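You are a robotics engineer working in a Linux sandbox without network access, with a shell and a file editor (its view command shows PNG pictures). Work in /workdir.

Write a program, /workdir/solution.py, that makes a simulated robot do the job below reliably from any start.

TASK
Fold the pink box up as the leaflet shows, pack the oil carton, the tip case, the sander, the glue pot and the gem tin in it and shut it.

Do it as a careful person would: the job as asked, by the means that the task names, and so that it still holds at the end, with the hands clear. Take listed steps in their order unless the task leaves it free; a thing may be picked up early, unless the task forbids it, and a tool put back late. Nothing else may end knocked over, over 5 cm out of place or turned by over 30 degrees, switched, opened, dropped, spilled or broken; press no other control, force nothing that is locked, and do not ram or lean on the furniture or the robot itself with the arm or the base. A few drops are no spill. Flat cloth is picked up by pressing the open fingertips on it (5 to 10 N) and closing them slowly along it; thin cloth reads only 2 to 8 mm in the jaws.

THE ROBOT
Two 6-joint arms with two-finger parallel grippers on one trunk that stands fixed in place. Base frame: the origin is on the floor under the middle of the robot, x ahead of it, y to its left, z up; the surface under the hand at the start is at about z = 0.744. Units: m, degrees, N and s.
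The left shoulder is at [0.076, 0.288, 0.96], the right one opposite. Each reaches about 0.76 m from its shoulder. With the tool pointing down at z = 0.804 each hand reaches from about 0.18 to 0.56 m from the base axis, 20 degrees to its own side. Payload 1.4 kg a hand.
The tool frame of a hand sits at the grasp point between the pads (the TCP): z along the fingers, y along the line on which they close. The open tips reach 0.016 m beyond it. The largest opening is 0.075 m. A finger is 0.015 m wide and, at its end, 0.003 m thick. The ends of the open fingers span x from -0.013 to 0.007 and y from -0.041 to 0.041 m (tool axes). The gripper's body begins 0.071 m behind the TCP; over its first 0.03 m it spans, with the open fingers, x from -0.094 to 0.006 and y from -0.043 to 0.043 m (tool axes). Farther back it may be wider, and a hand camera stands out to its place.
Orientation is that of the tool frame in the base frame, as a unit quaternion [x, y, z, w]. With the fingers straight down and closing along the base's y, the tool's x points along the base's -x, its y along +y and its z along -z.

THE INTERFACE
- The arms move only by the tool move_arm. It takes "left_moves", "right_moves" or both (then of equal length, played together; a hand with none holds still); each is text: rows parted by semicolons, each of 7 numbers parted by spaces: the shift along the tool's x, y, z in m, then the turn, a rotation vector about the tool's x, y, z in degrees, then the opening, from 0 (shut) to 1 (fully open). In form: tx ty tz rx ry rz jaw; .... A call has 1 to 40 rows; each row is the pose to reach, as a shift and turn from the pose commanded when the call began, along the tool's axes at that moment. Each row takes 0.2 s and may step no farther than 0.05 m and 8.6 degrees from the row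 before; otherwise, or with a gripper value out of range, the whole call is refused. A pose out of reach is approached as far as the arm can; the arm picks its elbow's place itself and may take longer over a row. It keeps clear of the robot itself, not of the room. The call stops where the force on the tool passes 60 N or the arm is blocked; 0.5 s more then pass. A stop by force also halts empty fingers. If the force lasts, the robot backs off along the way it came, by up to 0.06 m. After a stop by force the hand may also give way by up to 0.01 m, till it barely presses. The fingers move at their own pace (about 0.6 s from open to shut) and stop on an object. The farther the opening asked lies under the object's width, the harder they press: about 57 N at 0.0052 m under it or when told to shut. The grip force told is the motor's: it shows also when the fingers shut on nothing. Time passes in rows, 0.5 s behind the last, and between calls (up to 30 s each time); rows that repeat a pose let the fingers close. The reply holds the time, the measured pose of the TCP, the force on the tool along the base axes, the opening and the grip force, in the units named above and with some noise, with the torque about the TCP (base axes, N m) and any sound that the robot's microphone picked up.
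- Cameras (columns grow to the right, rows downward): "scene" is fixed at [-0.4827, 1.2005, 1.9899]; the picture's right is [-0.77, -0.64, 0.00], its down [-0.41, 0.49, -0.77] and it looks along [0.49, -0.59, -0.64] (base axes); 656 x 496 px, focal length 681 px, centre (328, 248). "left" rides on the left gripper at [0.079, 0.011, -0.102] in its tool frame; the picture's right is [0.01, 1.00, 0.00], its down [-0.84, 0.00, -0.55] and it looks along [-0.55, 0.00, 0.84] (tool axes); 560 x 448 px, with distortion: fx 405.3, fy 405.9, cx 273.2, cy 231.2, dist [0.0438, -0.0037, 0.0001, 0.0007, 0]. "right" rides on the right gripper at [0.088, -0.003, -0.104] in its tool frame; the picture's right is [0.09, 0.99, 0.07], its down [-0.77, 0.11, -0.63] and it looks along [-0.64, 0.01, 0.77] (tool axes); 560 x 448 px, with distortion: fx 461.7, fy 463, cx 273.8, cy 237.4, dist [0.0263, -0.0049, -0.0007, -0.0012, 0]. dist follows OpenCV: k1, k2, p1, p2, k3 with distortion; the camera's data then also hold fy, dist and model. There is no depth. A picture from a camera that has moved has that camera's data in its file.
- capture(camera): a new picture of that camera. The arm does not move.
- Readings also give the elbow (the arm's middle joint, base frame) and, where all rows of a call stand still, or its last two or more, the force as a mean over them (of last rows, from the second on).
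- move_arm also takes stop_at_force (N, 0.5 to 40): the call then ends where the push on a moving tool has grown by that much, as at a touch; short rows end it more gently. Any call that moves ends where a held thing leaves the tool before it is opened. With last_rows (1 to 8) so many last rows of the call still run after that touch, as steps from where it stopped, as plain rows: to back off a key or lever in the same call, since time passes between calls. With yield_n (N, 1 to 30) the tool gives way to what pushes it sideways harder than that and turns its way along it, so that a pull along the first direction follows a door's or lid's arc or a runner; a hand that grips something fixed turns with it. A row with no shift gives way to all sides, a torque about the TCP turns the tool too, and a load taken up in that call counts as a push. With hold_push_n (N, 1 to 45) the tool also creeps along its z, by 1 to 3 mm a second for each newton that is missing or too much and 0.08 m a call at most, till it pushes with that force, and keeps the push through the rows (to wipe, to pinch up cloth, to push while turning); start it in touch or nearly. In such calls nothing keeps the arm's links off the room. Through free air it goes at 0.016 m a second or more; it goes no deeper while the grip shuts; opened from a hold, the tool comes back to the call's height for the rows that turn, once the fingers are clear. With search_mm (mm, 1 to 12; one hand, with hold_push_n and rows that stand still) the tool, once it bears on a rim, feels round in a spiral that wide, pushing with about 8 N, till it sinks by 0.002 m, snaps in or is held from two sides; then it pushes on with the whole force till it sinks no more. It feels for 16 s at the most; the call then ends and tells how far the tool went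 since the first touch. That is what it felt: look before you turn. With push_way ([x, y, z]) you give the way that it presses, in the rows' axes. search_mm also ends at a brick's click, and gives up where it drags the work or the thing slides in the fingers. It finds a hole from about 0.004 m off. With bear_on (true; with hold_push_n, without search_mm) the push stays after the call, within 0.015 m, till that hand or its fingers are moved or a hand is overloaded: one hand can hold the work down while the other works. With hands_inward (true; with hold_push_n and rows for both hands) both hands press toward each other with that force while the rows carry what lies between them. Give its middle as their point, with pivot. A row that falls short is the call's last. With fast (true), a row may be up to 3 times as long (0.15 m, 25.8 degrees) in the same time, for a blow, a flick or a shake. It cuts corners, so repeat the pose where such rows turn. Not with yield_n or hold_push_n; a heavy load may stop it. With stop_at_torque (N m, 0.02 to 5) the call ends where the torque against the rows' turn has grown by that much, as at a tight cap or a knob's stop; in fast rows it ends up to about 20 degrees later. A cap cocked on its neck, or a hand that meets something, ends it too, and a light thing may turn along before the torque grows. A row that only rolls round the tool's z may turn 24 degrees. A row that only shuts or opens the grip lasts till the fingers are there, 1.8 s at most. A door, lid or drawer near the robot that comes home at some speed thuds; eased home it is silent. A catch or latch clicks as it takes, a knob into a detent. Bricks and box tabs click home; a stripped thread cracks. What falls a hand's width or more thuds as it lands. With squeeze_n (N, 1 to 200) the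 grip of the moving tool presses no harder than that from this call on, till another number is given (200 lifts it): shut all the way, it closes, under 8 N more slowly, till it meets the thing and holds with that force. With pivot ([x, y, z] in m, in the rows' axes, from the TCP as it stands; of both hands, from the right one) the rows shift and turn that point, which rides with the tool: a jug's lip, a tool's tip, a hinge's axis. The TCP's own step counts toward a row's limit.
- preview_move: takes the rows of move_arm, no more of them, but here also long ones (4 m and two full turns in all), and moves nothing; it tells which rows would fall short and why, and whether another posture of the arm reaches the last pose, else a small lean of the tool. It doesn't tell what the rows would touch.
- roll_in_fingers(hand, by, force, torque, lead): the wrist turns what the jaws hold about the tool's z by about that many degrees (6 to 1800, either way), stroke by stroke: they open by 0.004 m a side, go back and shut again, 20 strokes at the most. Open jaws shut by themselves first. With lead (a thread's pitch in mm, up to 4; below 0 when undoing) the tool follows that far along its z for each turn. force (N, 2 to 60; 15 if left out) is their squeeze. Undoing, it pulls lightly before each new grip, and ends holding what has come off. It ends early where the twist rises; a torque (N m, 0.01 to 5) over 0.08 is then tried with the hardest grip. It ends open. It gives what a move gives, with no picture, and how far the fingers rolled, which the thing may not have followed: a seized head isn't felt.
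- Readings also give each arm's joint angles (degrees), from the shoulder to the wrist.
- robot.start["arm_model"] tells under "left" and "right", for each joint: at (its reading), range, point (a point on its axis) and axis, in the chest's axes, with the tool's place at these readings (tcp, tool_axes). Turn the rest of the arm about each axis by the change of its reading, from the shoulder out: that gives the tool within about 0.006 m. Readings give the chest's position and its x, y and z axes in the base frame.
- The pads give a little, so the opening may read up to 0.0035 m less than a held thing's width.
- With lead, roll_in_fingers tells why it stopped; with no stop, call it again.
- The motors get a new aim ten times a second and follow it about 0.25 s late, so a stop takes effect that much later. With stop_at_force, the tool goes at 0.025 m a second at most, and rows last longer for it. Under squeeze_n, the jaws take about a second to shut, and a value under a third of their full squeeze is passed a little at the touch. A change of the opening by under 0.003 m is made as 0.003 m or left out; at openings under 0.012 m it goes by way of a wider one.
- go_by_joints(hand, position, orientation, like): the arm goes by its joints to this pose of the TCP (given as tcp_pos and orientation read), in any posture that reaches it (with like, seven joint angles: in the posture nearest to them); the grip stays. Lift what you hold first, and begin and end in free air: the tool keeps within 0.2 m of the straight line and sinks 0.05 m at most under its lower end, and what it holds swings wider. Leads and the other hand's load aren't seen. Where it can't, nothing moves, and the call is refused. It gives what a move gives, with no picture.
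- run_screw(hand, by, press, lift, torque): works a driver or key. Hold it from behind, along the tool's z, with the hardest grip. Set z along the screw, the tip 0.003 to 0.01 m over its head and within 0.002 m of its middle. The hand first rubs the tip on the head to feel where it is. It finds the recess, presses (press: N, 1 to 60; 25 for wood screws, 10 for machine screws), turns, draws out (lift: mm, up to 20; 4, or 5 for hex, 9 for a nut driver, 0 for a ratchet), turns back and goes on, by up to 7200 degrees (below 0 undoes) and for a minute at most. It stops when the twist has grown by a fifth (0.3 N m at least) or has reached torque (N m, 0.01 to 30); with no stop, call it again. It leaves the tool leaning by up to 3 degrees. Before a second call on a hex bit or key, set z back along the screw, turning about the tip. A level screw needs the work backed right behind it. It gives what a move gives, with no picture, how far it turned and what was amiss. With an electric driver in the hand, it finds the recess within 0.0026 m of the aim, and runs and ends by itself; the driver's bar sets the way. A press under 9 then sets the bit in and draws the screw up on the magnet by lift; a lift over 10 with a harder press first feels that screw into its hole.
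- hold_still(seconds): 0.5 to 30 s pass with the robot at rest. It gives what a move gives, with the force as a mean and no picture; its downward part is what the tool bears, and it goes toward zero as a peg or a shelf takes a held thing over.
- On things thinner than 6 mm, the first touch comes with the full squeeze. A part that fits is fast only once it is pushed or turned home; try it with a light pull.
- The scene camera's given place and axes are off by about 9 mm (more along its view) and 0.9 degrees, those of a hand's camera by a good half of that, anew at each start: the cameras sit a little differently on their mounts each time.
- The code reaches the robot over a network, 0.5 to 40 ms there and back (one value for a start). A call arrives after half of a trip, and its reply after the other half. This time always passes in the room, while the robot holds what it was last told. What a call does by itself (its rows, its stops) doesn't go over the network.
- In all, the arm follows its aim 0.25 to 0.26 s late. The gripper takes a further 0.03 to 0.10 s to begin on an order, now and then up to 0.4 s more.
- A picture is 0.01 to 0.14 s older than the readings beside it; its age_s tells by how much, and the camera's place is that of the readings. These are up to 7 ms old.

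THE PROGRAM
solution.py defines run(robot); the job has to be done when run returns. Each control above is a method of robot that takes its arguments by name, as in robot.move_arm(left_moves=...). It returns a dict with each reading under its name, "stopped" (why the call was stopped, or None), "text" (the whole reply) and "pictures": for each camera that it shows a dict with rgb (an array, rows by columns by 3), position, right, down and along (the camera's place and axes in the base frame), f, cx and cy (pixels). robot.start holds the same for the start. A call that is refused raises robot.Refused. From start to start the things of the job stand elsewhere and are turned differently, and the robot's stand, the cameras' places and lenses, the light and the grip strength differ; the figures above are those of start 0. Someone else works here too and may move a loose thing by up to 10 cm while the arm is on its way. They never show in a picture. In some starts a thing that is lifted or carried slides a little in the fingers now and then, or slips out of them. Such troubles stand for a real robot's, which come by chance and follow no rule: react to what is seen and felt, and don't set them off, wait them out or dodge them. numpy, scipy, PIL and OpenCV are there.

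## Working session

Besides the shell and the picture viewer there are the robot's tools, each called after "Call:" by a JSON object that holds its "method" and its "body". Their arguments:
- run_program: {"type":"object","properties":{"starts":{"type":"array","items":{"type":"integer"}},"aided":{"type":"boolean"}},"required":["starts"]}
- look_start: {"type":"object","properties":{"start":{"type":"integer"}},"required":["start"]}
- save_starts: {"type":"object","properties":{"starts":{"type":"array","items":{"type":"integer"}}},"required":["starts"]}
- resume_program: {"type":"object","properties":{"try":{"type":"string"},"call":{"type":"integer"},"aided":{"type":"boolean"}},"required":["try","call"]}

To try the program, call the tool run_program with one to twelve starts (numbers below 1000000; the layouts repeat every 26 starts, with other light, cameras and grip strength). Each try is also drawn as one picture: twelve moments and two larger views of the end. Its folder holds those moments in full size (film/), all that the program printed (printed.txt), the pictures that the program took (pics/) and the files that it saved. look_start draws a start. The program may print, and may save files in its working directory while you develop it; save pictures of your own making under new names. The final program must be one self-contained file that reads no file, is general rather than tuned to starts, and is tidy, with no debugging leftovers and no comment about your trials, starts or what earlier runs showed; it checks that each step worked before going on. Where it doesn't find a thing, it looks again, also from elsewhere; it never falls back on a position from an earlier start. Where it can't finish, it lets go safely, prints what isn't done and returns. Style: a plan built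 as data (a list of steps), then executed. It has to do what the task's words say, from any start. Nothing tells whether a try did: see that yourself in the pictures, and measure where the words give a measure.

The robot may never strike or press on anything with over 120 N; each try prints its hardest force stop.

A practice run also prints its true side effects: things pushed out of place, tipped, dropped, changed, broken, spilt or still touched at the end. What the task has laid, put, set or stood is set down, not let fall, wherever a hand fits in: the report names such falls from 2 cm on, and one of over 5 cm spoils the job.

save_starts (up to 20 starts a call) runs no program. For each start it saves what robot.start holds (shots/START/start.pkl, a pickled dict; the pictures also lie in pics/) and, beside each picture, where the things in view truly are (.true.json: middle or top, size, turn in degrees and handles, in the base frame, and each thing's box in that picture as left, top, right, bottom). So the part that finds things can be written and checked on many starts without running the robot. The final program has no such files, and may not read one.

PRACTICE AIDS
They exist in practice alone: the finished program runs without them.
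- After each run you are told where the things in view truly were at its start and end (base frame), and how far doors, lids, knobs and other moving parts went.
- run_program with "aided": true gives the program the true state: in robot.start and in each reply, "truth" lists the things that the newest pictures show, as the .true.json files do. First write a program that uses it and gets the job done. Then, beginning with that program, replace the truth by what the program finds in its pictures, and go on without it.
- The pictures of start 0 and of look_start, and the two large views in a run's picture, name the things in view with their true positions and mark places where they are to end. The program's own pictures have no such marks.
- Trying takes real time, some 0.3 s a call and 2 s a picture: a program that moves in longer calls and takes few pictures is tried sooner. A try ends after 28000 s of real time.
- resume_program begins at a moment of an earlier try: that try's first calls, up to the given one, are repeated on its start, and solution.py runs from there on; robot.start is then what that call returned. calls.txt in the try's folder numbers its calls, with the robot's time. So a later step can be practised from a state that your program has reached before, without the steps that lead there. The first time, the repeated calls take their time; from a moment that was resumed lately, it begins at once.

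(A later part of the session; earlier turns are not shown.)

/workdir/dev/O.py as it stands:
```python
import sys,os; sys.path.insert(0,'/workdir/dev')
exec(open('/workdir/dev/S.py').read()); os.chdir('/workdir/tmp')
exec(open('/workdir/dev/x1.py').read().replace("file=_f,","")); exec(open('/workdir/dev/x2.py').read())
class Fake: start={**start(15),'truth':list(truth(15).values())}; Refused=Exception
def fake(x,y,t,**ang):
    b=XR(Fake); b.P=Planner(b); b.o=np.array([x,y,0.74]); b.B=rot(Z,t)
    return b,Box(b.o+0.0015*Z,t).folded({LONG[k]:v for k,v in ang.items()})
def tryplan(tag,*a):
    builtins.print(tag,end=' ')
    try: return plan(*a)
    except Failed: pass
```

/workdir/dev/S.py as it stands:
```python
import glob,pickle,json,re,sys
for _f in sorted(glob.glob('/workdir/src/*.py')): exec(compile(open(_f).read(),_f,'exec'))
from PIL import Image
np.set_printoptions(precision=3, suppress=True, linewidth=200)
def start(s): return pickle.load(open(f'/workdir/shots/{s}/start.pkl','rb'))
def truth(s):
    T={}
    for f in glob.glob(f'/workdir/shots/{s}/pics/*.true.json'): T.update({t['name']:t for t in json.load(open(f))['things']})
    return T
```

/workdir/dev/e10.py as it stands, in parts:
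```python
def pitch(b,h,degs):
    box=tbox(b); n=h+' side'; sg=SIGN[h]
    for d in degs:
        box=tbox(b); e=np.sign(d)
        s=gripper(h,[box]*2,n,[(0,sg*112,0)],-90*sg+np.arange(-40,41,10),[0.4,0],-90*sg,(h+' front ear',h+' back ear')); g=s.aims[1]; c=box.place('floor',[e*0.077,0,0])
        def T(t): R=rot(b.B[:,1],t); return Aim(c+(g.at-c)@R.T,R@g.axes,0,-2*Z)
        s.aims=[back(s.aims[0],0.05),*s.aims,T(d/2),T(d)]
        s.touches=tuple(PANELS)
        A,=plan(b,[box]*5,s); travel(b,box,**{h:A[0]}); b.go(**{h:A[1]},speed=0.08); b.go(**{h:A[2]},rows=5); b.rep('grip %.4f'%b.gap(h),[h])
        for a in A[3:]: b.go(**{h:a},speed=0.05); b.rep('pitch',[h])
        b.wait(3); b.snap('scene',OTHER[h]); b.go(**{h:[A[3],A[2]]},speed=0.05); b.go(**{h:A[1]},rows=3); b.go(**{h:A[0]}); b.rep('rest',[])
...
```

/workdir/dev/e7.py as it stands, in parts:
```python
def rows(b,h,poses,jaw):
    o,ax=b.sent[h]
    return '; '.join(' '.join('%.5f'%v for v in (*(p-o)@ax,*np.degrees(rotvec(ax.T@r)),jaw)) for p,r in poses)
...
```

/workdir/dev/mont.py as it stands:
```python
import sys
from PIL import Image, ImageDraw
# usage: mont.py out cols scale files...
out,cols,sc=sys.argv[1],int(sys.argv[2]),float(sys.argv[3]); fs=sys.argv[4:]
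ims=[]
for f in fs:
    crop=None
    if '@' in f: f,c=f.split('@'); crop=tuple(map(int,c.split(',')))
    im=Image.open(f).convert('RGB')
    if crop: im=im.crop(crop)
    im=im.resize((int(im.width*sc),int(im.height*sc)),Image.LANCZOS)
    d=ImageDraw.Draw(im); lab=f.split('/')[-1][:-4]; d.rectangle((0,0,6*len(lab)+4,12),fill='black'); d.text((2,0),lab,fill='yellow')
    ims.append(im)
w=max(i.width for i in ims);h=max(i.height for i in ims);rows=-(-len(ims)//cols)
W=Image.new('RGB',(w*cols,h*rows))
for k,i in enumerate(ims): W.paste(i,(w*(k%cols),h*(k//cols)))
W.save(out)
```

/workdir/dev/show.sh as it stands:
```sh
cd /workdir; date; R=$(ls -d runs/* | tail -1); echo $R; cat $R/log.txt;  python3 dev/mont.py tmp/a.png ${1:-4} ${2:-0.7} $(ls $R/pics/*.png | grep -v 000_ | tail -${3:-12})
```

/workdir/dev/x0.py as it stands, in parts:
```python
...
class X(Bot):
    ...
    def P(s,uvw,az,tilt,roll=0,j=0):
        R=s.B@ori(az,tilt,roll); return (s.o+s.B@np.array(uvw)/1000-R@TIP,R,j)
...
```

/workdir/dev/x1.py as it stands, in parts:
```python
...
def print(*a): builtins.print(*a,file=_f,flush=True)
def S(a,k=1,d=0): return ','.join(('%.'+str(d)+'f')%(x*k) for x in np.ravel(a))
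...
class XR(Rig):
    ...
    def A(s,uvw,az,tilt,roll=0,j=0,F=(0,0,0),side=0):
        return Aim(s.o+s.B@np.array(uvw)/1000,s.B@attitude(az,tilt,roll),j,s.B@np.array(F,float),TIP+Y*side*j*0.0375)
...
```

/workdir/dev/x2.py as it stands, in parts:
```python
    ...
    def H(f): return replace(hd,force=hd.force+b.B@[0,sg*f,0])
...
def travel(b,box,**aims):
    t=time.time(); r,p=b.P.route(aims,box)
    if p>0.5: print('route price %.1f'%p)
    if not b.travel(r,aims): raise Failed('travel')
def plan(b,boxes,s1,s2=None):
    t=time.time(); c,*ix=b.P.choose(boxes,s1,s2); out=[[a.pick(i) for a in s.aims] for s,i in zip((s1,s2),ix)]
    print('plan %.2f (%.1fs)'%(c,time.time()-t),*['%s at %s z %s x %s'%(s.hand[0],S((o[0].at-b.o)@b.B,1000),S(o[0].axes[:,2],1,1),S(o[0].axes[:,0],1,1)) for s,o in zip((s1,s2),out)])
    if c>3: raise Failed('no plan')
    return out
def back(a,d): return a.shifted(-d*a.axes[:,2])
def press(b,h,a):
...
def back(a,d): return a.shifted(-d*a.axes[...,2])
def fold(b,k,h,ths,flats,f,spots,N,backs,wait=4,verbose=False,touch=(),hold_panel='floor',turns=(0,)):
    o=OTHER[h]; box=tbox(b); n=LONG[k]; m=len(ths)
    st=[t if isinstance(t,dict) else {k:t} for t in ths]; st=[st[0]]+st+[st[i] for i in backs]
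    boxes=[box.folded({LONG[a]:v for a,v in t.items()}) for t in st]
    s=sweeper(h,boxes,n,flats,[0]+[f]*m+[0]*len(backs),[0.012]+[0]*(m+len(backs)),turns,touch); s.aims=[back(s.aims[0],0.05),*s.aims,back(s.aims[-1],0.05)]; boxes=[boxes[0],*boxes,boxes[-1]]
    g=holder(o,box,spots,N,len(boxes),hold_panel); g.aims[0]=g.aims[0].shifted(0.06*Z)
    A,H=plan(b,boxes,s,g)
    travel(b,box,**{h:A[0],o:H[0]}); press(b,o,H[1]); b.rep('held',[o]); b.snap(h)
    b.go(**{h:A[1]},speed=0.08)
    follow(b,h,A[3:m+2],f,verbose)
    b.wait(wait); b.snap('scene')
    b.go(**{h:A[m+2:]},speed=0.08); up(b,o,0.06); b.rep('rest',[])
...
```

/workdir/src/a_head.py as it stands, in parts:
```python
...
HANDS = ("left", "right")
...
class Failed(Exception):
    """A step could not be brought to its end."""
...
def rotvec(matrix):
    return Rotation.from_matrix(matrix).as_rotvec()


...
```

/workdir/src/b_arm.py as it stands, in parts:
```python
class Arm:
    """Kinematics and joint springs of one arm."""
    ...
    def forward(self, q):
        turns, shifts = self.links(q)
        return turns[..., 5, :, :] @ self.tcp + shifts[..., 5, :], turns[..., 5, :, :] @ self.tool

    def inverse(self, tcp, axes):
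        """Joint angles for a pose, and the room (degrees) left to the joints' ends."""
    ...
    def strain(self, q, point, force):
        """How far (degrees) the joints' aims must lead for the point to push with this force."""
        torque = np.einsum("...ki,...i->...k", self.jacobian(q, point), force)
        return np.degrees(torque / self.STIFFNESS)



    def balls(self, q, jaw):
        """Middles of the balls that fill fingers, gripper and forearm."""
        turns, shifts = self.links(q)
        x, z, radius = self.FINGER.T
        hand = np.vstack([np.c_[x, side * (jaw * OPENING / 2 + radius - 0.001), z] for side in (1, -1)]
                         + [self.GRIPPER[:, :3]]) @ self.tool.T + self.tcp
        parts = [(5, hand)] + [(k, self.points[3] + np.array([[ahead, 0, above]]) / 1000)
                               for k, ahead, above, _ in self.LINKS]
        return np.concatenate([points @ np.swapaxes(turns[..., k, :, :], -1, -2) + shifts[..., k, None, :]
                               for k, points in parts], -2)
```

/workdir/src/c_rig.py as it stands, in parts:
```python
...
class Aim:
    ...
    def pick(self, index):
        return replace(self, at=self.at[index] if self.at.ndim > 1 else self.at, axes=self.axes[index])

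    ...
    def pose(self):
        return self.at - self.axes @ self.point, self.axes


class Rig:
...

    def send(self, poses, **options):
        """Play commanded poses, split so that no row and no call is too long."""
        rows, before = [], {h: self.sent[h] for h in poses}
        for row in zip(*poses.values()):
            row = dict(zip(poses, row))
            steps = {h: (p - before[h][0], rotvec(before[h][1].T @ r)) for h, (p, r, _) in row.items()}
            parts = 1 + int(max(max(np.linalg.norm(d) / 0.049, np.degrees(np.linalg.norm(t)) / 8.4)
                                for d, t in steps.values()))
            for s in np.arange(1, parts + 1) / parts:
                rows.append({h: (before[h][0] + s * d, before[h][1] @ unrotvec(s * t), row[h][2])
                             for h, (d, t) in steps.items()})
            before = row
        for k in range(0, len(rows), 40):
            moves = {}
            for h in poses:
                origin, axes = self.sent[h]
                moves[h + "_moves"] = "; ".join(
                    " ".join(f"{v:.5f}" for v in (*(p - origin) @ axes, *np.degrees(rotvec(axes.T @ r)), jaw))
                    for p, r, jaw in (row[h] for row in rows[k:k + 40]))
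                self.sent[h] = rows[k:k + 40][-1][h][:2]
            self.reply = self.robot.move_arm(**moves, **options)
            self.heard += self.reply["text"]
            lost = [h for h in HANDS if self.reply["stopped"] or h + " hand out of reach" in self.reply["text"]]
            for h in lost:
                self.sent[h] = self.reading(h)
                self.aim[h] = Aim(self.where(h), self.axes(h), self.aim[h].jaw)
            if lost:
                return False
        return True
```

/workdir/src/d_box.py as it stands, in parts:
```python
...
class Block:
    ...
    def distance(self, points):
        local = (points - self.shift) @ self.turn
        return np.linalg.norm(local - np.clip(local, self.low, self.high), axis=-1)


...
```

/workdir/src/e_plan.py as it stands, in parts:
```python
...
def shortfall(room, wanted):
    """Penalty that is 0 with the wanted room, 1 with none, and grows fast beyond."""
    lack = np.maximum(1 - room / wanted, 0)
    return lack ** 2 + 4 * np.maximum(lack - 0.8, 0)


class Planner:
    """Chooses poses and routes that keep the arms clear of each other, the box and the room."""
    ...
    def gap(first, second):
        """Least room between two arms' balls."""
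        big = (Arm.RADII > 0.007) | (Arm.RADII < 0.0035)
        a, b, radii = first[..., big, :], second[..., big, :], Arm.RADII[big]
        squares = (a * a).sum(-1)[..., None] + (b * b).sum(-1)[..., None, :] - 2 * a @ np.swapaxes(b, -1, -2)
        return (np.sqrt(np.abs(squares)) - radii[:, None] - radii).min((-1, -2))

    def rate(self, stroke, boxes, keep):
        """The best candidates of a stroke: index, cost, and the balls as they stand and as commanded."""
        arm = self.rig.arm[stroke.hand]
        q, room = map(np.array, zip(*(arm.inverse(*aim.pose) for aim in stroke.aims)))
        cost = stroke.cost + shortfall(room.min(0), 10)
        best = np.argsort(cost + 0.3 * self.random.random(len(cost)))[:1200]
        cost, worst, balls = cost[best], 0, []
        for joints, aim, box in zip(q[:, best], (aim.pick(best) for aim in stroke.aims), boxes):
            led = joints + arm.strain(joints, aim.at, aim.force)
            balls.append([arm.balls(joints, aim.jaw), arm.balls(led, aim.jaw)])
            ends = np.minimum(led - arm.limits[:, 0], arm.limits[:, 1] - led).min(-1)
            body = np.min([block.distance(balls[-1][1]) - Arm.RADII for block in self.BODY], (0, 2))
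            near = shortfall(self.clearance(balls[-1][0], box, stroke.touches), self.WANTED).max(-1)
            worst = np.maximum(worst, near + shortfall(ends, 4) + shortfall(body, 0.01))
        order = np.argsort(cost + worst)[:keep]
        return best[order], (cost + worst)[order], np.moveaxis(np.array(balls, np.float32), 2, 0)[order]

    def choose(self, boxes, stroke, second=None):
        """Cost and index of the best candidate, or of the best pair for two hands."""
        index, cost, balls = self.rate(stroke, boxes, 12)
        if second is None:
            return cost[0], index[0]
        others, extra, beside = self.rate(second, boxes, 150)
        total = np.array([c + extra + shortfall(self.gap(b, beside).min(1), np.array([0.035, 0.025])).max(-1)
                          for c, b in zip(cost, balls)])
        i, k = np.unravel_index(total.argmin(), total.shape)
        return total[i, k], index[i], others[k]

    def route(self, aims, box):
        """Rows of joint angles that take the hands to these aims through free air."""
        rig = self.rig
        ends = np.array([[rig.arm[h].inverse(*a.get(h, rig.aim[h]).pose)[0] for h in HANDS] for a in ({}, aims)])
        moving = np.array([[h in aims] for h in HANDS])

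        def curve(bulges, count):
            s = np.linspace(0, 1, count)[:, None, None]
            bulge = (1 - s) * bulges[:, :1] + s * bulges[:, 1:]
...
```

Call:
{"method": "resume_program", "body": {"try": "024_start15", "call": 98, "aided": true}}

```text
start 15: the program crashed; ended at 179 s after 10 calls; force stops 0; side effects: starter box is still touched; picture: runs/025_start15/film.png
truly, at the start (base frame, m): pink box middle [0.407, 0.054, 0.741], turned -92.0 degrees; oil carton middle [0.534, -0.373, 0.757], turned 80.0 degrees; pink box inside top [0.409, 0.054, 0.742], turned -92.0 degrees; tip case middle [0.472, -0.321, 0.756], turned 96.0 degrees; sander middle [0.426, -0.288, 0.757], turned 80.0 degrees; glue pot middle [0.368, -0.253, 0.757], turned 171.0 degrees; gem tin middle [0.367, -0.18, 0.758], turned -13.0 degrees; pink box wall top middle [0.279, 0.059, 0.741], turned to -0.0 degrees (shut 90.0, open 0.0); pink box inner wall middle [0.252, 0.06, 0.741], turned to 0.0 degrees (shut 90.0, open 0.0); pink box front wall middle [0.307, 0.058, 0.741], turned to -0.0 degrees (shut 90.0, open 0.0); pink box right front ear middle [0.301, -0.063, 0.741], turned to -0.0 degrees (shut 90.0, open 0.0); kit goods board middle [0.444, -0.285, 0.744], turned -131.0 degrees; pink box right side middle [0.403, -0.066, 0.741], turned to 0.0 degrees (shut 90.0, open 0.0); pink box left front ear middle [0.309, 0.178, 0.741], turned to -0.0 degrees (shut 90.0, open 0.0); pink box left side middle [0.412, 0.175, 0.741], turned to 0.0 degrees (shut 90.0, open 0.0); pink box back wall middle [0.508, 0.051, 0.741], turned to -0.0 degrees (shut 90.0, open 0.0)
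truly, at the end (base frame, m): pink box middle [0.405, 0.069, 0.741], turned -85.0 degrees; oil carton middle [0.534, -0.373, 0.757], turned 80.0 degrees; pink box inside top [0.406, 0.069, 0.742], turned -85.0 degrees; tip case middle [0.472, -0.321, 0.756], turned 96.0 degrees; gem tin middle [0.367, -0.18, 0.758], turned -13.0 degrees; pink box left back ear middle [0.484, 0.158, 0.771], turned to 59.3 degrees (shut 90.0, open 0.0); pink box left side middle [0.395, 0.173, 0.764], turned to 71.4 degrees (shut 90.0, open 0.0); pink box right front ear middle [0.313, -0.035, 0.766], turned to 18.6 degrees (shut 90.0, open 0.0); pink box back wall middle [0.505, 0.078, 0.741], turned to 0.0 degrees (shut 90.0, open 0.0); pink box left front ear middle [0.321, 0.138, 0.773], turned to 82.4 degrees (shut 90.0, open 0.0); pink box wall top middle [0.277, 0.057, 0.741], turned to 0.1 degrees (shut 90.0, open 0.0); pink box inner wall middle [0.25, 0.055, 0.741], turned to 0.0 degrees (shut 90.0, open 0.0); pink box right back ear middle [0.486, -0.003, 0.772], turned to 87.1 degrees (shut 90.0, open 0.0); pink box front wall middle [0.304, 0.06, 0.741], turned to -0.0 degrees (shut 90.0, open 0.0); pink box right side middle [0.414, -0.035, 0.764], turned to 71.2 degrees (shut 90.0, open 0.0); pink box left lid wing middle [0.593, 0.197, 0.741], turned to 0.0 degrees (shut 90.0, open 0.0)
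truly, parts that move: pink box wall top turns from 90 (shut) to 0 (open) degrees: -0 at the start, -0 to 0.1 on the way, 0.1 at the end; pink box inner wall turns from 90 (shut) to 0 (open) degrees: 0 at the start, 0 to 0 on the way, 0 at the end; pink box front wall turns from 90 (shut) to 0 (open) degrees: -0 at the start, -0 to -0 on the way, -0 at the end; pink box right front ear turns from 90 (shut) to 0 (open) degrees: -0 at the start, -0 to 36.6 on the way, 18.6 at the end; pink box right side turns from 90 (shut) to 0 (open) degrees: 0 at the start, 0 to 93.3 on the way, 71.2 at the end; pink box left front ear turns from 90 (shut) to 0 (open) degrees: -0 at the start, -0 to 144 on the way, 82.4 at the end; pink box left side turns from 90 (shut) to 0 (open) degrees: 0 at the start, 0 to 85.1 on the way, 71.4 at the end; pink box back wall turns from 90 (shut) to 0 (open) degrees: -0 at the start, -0 to -0 on the way, 0 at the end
Traceback (most recent call last):
  File "solution.py", line 629, in run
    fold(b,k,HANDS[sg<0],[{k:b.ang(k)}]+[{k:t,S_:82 if t<130 else 78} for t in range(30,151,20) if t>b.ang(k)+10],[(e*116,sg*126,0)],2,spots,15,(-2,-3,-4),verbose=True)
    ~~~~^^^^^^^^^^^^^^^^^^^^^^^^^^^^^^^^^^^^^^^^^^^^^^^^^^^^^^^^^^^^^^^^^^^^^^^^^^^^^^^^^^^^^^^^^^^^^^^^^^^^^^^^^^^^^^^^^^^^^^^^^^^^^^^^^^^^^^^^^^^^^^^^^^^^^^^^^^^^^^^^
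  File "solution.py", line 600, in fold
    b.go(**{h:A[1]},speed=0.08)
    ~~~~^^^^^^^^^^^^^^^^^^^^^^^
  File "solution.py", line 518, in go
    if not s.move(aims,speed,rows,**kw): raise Failed('move')
                                         ^^^^^^^^^^^^^^^^^^^^
<run_path>.Failed: move
```

```bash
cd /workdir && bash dev/show.sh 5 0.55 10
```

```text
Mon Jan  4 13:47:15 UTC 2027
runs/025_start15
plan 0.07 (2.5s) r at -138,-116,74 z 0.3,0.1,-0.9 x 0.9,-0.4,0.3 l at 50,60,63 z 0.0,0.0,-1.0 x 0.5,0.9,0.0
held l 46,62,3 F-5,4,-14 box 0,0,1 y5 t0 | LS=71 RS=71 LFE=82 RFE=19 LBE=59 RBE=87
  !! right hand out of reach, approached as far as the arm can: row 1 (row 1: the arm would meet the robot's body; short by 0.014 m and 1.0 degrees)
```

View /workdir/tmp/a.png

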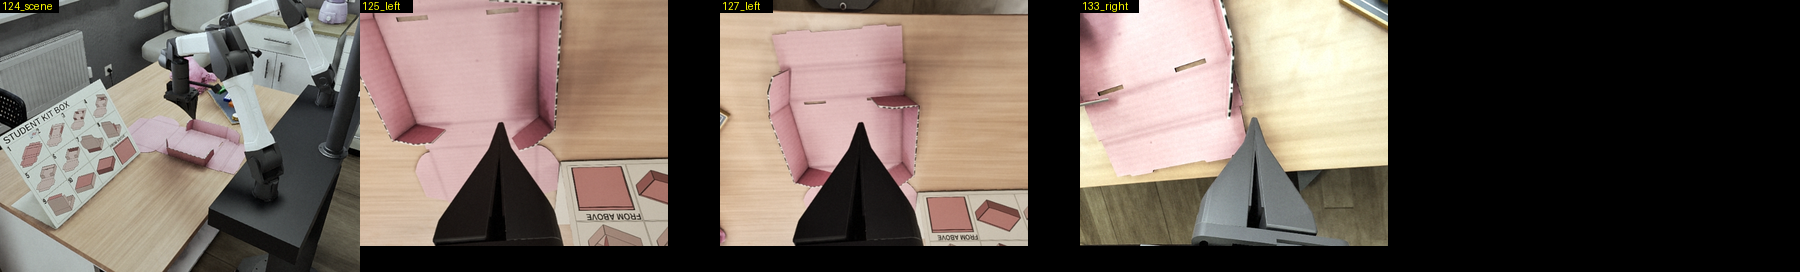

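```bash
cd /workdir && cat > tmp/o2.py <<'EOF'
exec(open('/workdir/dev/O.py').read())
b,_=fake(0,0,0); arm=b.arm['left']; out=[]
for Q,t in pickle.load(open('../runs/024_start15/body.pkl','rb')):
    m=re.search(r"\(row (\d+): the arm would meet the robot",t); k=int(m[1])-1 if m else -1
    B=arm.balls(Q[k],0); d=np.min([x.distance(B) for x in Planner.BODY],0)-Arm.RADII; d[35:38]=1; i=d.argmin()
    if m: out.append((int(d[i]*1000),int(i),S(B[i],1000),k,S(Q[k])))
for o in sorted(out)[::-1][:16]: builtins.print(o)
builtins.print([o[0] for o in sorted(out)])
EOF
python3 tmp/o2.py
```

```text
(94, 45, '155,396,1198', 13, '-45,26,133,20,43,-20')
(86, 45, '178,397,1188', 17, '-39,30,134,30,42,-58')
(59, 41, '234,188,1071', 17, '33,13,144,4,92,30')
(57, 34, '229,56,930', 17, '55,26,128,25,122,107')
(46, 41, '248,259,1063', 15, '12,12,149,1,85,13')
(44, 27, '215,348,877', 26, '-12,-1,147,34,85,8')
(43, 27, '232,353,923', 24, '-9,-10,142,43,87,-5')
(28, 41, '226,304,1073', 18, '-1,5,154,5,101,-13')
(27, 27, '210,229,928', 28, '33,-13,143,43,94,17')
(17, 26, '175,79,860', 28, '57,6,145,12,98,19')
(14, 34, '181,21,950', 27, '67,22,127,26,103,-11')
(13, 41, '213,276,1065', 28, '9,5,158,13,88,9')
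(12, 41, '215,285,1049', 13, '5,9,160,-20,100,-13')
(12, 34, '183,137,931', 27, '53,7,159,-14,95,102')
(11, 26, '169,23,867', 31, '63,18,126,31,98,39')
(10, 40, '170,401,1023', 25, '-43,-5,162,13,72,33')
[-40, -40, -40, -39, -38, -36, -33, -31, -31, -31, -31, -31, -31, -31, -31, -30, -29, -28, -26, -26, -24, -24, -24, -21, -18, -18, -18, -15, -15, -13, -8, -6, -6, -4, -1, 0, 0, 1, 1, 4, 5, 7, 8, 9, 10, 11, 12, 12, 13, 14, 17, 27, 28, 43, 44, 46, 57, 59, 86, 94]
```

```bash
cd /workdir && python3 - <<'EOF'
s=open('src/c_rig.py').read()
a=s.index("            moves = {}\n"); b=s.index("            self.reply = self.robot.move_arm")
s=s[:a]+'''            moves = {h + "_moves": self.spell(h, [row[h] for row in rows[k:k + 40]]) for h in poses}
            self.sent.update({h: pose[:2] for h, pose in rows[k:k + 40][-1].items()})
'''+s[b:]
s=s.replace('''    def send(self''','''    def spell(self, hand, poses):
        origin, axes = self.sent[hand]
        return "; ".join(" ".join(f"{v:.5f}" for v in (*(p - origin) @ axes, *np.degrees(rotvec(axes.T @ r)), jaw))
                         for p, r, jaw in poses)

    def allows(self, route, ways):
        """Whether the robot's own check lets the arms take this route and then these ways."""
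        moves = {}
        for h, way in ways.items():
            q = [*route[np.linspace(0, len(route) - 1, 7).astype(int)[1:], HANDS.index(h)],
                 *(self.arm[h].led(aim) for aim in way[:34])]
            moves[h + "_moves"] = self.spell(h, [(*self.arm[h].forward(row), way[0].jaw) for row in q])
        try:
            return "fall short" not in self.robot.preview_move(**moves)["text"]
        except self.robot.Refused:
            return False

    def send(self''')
open('src/c_rig.py','w').write(s)
s=open('src/b_arm.py').read()
s=s.replace('''    def balls(''','''    def led(self, aim):
        """Joint angles to command for an aim."""
        q = self.inverse(*aim.pose)[0]
        return np.clip(q + self.strain(q, aim.at, aim.force), self.limits[:, 0] + 0.5, self.limits[:, 1] - 0.5)

    def balls(''')
open('src/b_arm.py','w').write(s)
s=open('src/e_plan.py').read()
s=s.replace("shortfall(body, 0.01)","shortfall(body, 0.03)")
a=s.index("    def choose("); b=s.index("    def route(")
s=s[:a]+'''    def ranking(self, boxes, strokes):
        """Costs and ways of the best candidates of one stroke, or of the best pairs for two hands."""
        index, cost, balls = self.rate(strokes[0], boxes, 12)
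        ranks = [(c, [i]) for c, i in zip(cost, index)]
        if len(strokes) > 1:
            others, extra, beside = self.rate(strokes[1], boxes, 150)
            total = np.array([c + extra + shortfall(self.gap(b, beside).min(1), np.array([0.035, 0.025])).max(-1)
                              for c, b in zip(cost, balls)])
            ranks = []
            for _ in range(min(total.shape)):
                i, k = np.unravel_index(total.argmin(), total.shape)
                ranks.append((total[i, k], [index[i], others[k]]))
                total[i] = total[:, k] = np.inf
        return [(c, {s.hand: [aim.pick(i) for aim in s.aims] for s, i in zip(strokes, picks)}) for c, picks in ranks]

'''+s[b:]
open('src/e_plan.py','w').write(s)
s=open('dev/x2.py').read()
a=s.index("def plan("); b=s.index("def back(")
s=s[:a]+'''def plan(b,boxes,*ss,check=True):
    t=time.time()
    for c,ways in b.P.ranking(boxes,ss):
        print('plan %.2f (%.1fs)'%(c,time.time()-t),*['%s at %s z %s x %s'%(h[0],S((o[1].at-b.o)@b.B,1000),S(o[1].axes[:,2],1,1),S(o[1].axes[:,0],1,1)) for h,o in ways.items()])
        if c>3: break
        if not check: return list(ways.values())
        first={h:w[0] for h,w in ways.items()}; r,p=b.P.route(first,boxes[0])
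        if p<2 and b.allows(r,ways):
            if not b.travel(r,first): raise Failed('travel')
            return list(ways.values())
        print('  rejected, route %.1f'%p)
    raise Failed('no plan')
'''+s[b:]
s=s.replace("travel(b,box,**{h:A[0],o:H[0]}); press","press")
open('dev/x2.py','w').write(s)
s=open('dev/O.py').read().replace("plan(*a)\n    ex","plan(*a,check=False)\n    ex"); open('dev/O.py','w').write(s)
s=open('dev/e10.py').read().replace(" travel(b,box,**{h:A[0]});",""); open('dev/e10.py','w').write(s)
EOF
cat > dev/tail.py <<'EOF'
_run=run
def run(robot):
    try: _run(robot)
    except Exception:
        import traceback; print(traceback.format_exc()[-500:])
EOF
sed -i 's#"\$@" >#"$@" dev/tail.py >#' dev/mk.sh; bash dev/mk.sh dev/x2.py dev/e10.py
```

```text
(no output)
```

Call:
{"method": "resume_program", "body": {"try": "024_start15", "call": 98, "aided": true}}

```text
start 15: the program ran to its end; ended at 258 s after 66 calls; force stops 0; side effects: none; picture: runs/026_start15/film.png
truly, at the start (base frame, m): pink box middle [0.407, 0.054, 0.741], turned -92.0 degrees; oil carton middle [0.534, -0.373, 0.757], turned 80.0 degrees; pink box inside top [0.409, 0.054, 0.742], turned -92.0 degrees; tip case middle [0.472, -0.321, 0.756], turned 96.0 degrees; sander middle [0.426, -0.288, 0.757], turned 80.0 degrees; glue pot middle [0.368, -0.253, 0.757], turned 171.0 degrees; gem tin middle [0.367, -0.18, 0.758], turned -13.0 degrees; pink box wall top middle [0.279, 0.059, 0.741], turned to -0.0 degrees (shut 90.0, open 0.0); pink box inner wall middle [0.252, 0.06, 0.741], turned to 0.0 degrees (shut 90.0, open 0.0); pink box front wall middle [0.307, 0.058, 0.741], turned to -0.0 degrees (shut 90.0, open 0.0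); pink box right front ear middle [0.301, -0.063, 0.741], turned to -0.0 degrees (shut 90.0, open 0.0); kit goods board middle [0.444, -0.285, 0.744], turned -131.0 degrees; pink box right side middle [0.403, -0.066, 0.741], turned to 0.0 degrees (shut 90.0, open 0.0); pink box left front ear middle [0.309, 0.178, 0.741], turned to -0.0 degrees (shut 90.0, open 0.0); pink box left side middle [0.412, 0.175, 0.741], turned to 0.0 degrees (shut 90.0, open 0.0); pink box back wall middle [0.508, 0.051, 0.741], turned to -0.0 degrees (shut 90.0, open 0.0)
truly, at the end (base frame, m): pink box middle [0.409, 0.071, 0.741], turned -82.0 degrees; pink box inside top [0.41, 0.071, 0.742], turned -82.0 degrees; sander middle [0.426, -0.288, 0.757], turned 80.0 degrees; glue pot middle [0.368, -0.253, 0.757], turned 171.0 degrees; gem tin middle [0.367, -0.18, 0.758], turned -13.0 degrees; kit goods board middle [0.444, -0.285, 0.744], turned -131.0 degrees; pink box inner wall middle [0.26, 0.051, 0.768], turned to 1.3 degrees (shut 90.0, open 0.0); pink box left front ear middle [0.321, 0.143, 0.776], turned to 81.7 degrees (shut 90.0, open 0.0); pink box wall top middle [0.285, 0.054, 0.758], turned to 1.3 degrees (shut 90.0, open 0.0); pink box right side middle [0.423, -0.033, 0.763], turned to 68.6 degrees (shut 90.0, open 0.0); pink box front wall middle [0.31, 0.058, 0.749], turned to 19.5 degrees (shut 90.0, open 0.0); pink box right front ear middle [0.343, -0.017, 0.774], turned to 83.5 degrees (shut 90.0, open 0.0); pink box right back ear middle [0.494, 0.002, 0.773], turned to 86.3 degrees (shut 90.0, open 0.0); pink box left side middle [0.394, 0.178, 0.762], turned to 61.4 degrees (shut 90.0, open 0.0); pink box left back ear middle [0.471, 0.165, 0.775], turned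 to 87.4 degrees (shut 90.0, open 0.0); pink box right lid wing middle [0.619, -0.011, 0.763], turned to 0.0 degrees (shut 90.0, open 0.0)
truly, parts that move: pink box wall top turns from 90 (shut) to 0 (open) degrees: -0 at the start, -0 to 3.2 on the way, 1.3 at the end; pink box inner wall turns from 90 (shut) to 0 (open) degrees: 0 at the start, 0 to 1.6 on the way, 1.3 at the end; pink box front wall turns from 90 (shut) to 0 (open) degrees: -0 at the start, -0 to 41.3 on the way, 19.5 at the end; pink box right front ear turns from 90 (shut) to 0 (open) degrees: -0 at the start, -0 to 146.3 on the way, 83.5 at the end; pink box right side turns from 90 (shut) to 0 (open) degrees: 0 at the start, 0 to 84 on the way, 68.6 at the end; pink box left front ear turns from 90 (shut) to 0 (open) degrees: -0 at the start, -0 to 82.4 on the way, 81.7 at the end; pink box left side turns from 90 (shut) to 0 (open) degrees: 0 at the start, 0 to 72.3 on the way, 61.4 at the end; pink box back wall turns from 90 (shut) to 0 (open) degrees: -0 at the start, -0 to 38.6 on the way, 10.9 at the end
```

```bash
cd /workdir && bash dev/show.sh 5 0.55 10
```

```text
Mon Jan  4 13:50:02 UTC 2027
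runs/026_start15
plan 0.10 (2.4s) r at -121,-113,27 z 0.2,0.5,-0.9 x 0.8,-0.6,-0.2 l at 0,60,3 z 0.0,0.0,-1.0 x 0.5,0.9,0.0
held l -4,63,3 F-4,4,-15 box 0,0,1 y5 t0 | LS=71 RS=71 LFE=82 RFE=19 LBE=59 RBE=87
  cmd -113,-85,33 f2.0 r -109,-81,37 F3,4,-1 box 0,0,1 y5 t0 | LS=71 RS=76 LFE=82 RFE=41 LBE=59 RBE=87
  cmd -105,-72,35 f0.8 r -107,-76,33 F5,7,-4 box 0,0,1 y5 t0 | LS=71 RS=83 LFE=82 RFE=45 LBE=59 RBE=87
  cmd -95,-63,36 f1.5 r -95,-68,35 F-0,-3,2 box 0,0,1 y5 t0 | LS=71 RS=84 LFE=82 RFE=72 LBE=59 RBE=87
  cmd -82,-58,37 f1.8 r -80,-64,36 F4,2,-1 box 0,0,1 y5 t0 | LS=71 RS=83 LFE=82 RFE=100 LBE=59 RBE=87
  cmd -68,-58,37 f1.4 r -66,-64,36 F3,1,-2 box 0,0,1 y5 t0 | LS=71 RS=80 LFE=82 RFE=121 LBE=59 RBE=87
  cmd -54,-64,39 f0.6 r -54,-67,37 F2,0,0 box 0,0,1 y5 t0 | LS=71 RS=70 LFE=82 RFE=132 LBE=59 RBE=87
  cmd -43,-71,37 f0.3 r -46,-74,34 F3,1,-1 box 0,0,1 y5 t0 | LS=71 RS=69 LFE=82 RFE=146 LBE=59 RBE=87
rest box 0,0,1 y5 t0 | LS=71 RS=69 LFE=82 RFE=84 LBE=59 RBE=87
plan 0.09 (2.0s) l at 113,81,38 z 0.0,0.0,-1.0 x -0.2,1.0,0.0 r at -50,-0,3 z 0.4,0.4,-0.9 x 0.1,-0.9,-0.4
held r -57,-8,2 F1,2,-15 box 0,0,1 y5 t0 | LS=71 RS=69 LFE=82 RFE=84 LBE=59 RBE=87
  cmd 95,64,36 f2.0 l 84,64,34 F-13,7,2 box 0,0,1 y5 t0 | LS=72 RS=69 LFE=82 RFE=84 LBE=83
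  cmd 82,58,37 f0.0 l 83,61,35 F-3,1,1 box 0,0,1 y5 t0 | LS=72 RS=69 LFE=82 RFE=84 LBE=86
  cmd 68,58,37 f0.1 l 69,61,36 F-5,2,1 box 0,0,1 y5 t0 | LS=72 RS=69 LFE=82 RFE=84 LBE=106 RBE=87
  cmd 53,65,38 f0.2 l 57,65,39 F-10,6,2 box 0,0,1 y5 t0 | LS=67 RS=69 LFE=82 RFE=84 LBE=126 RBE=87
  cmd 41,74,36 f0.9 l 40,77,36 F-3,2,-2 box 0,0,1 y5 t0 | LS=64 RS=69 LFE=82 RFE=84 LBE=153 RBE=87
rest box 0,0,1 y5 t0 | LS=64 RS=69 LFE=82 RFE=84 LBE=88 RBE=87
plan 0.54 (0.0s) l at 0,103,15 z 0.4,-0.4,-0.8 x -0.9,-0.2,-0.3
grip 0.0022 l 1,101,15 F1,-0,-2 box 1,-0,1 y6 t0 | LS=62 RS=69 LFE=82 RFE=84 LBE=88 RBE=87
pitch l 13,104,43 F10,-1,-5 box 9,1,33 y5 t21 | LS=62 RS=69 LFE=82 RFE=84 LBE=88 RBE=87 BW=16
pitch l 33,105,64 F13,-1,-3 box 27,1,58 y5 t44 | LS=62 RS=69 LFE=82 RFE=84 LBE=87 RBE=86 BW=39
rest box 0,2,1 y6 t0 | LS=62 RS=69 LFE=82 LBE=87 BW=10
plan 2.14 (0.0s) l at 0,104,15 z -0.1,-0.5,-0.9 x -1.0,-0.0,0.2
grip 0.0022 l -3,103,15 F1,-0,-1 box 2,-1,2 y7 t1 | LS=60 RS=69 LFE=82 LBE=87 BW=11
pitch l -20,104,44 F-6,-1,-0 box -12,1,30 y8 t19 | LS=61 RS=69 LFE=82 LBE=87 FW=14 WT=3 IW=2 BW=11
pitch l -40,104,66 F-5,-2,-4 box -26,2,51 y9 t41 | LS=60 RS=69 LFE=82 LBE=87 FW=41 BW=11
rest box 4,-0,1 y8 t0 | LS=61 RS=69 LFE=82 RFE=84 LBE=87 FW=20 BW=11
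end l -129,29,192 F-3,3,-1 r -18,-252,123 F-1,-1,-0 box 0,0,1 y8 t0 | LS=61 RS=69 LFE=82 RFE=84 LBE=87 RBE=86 FW=20
```

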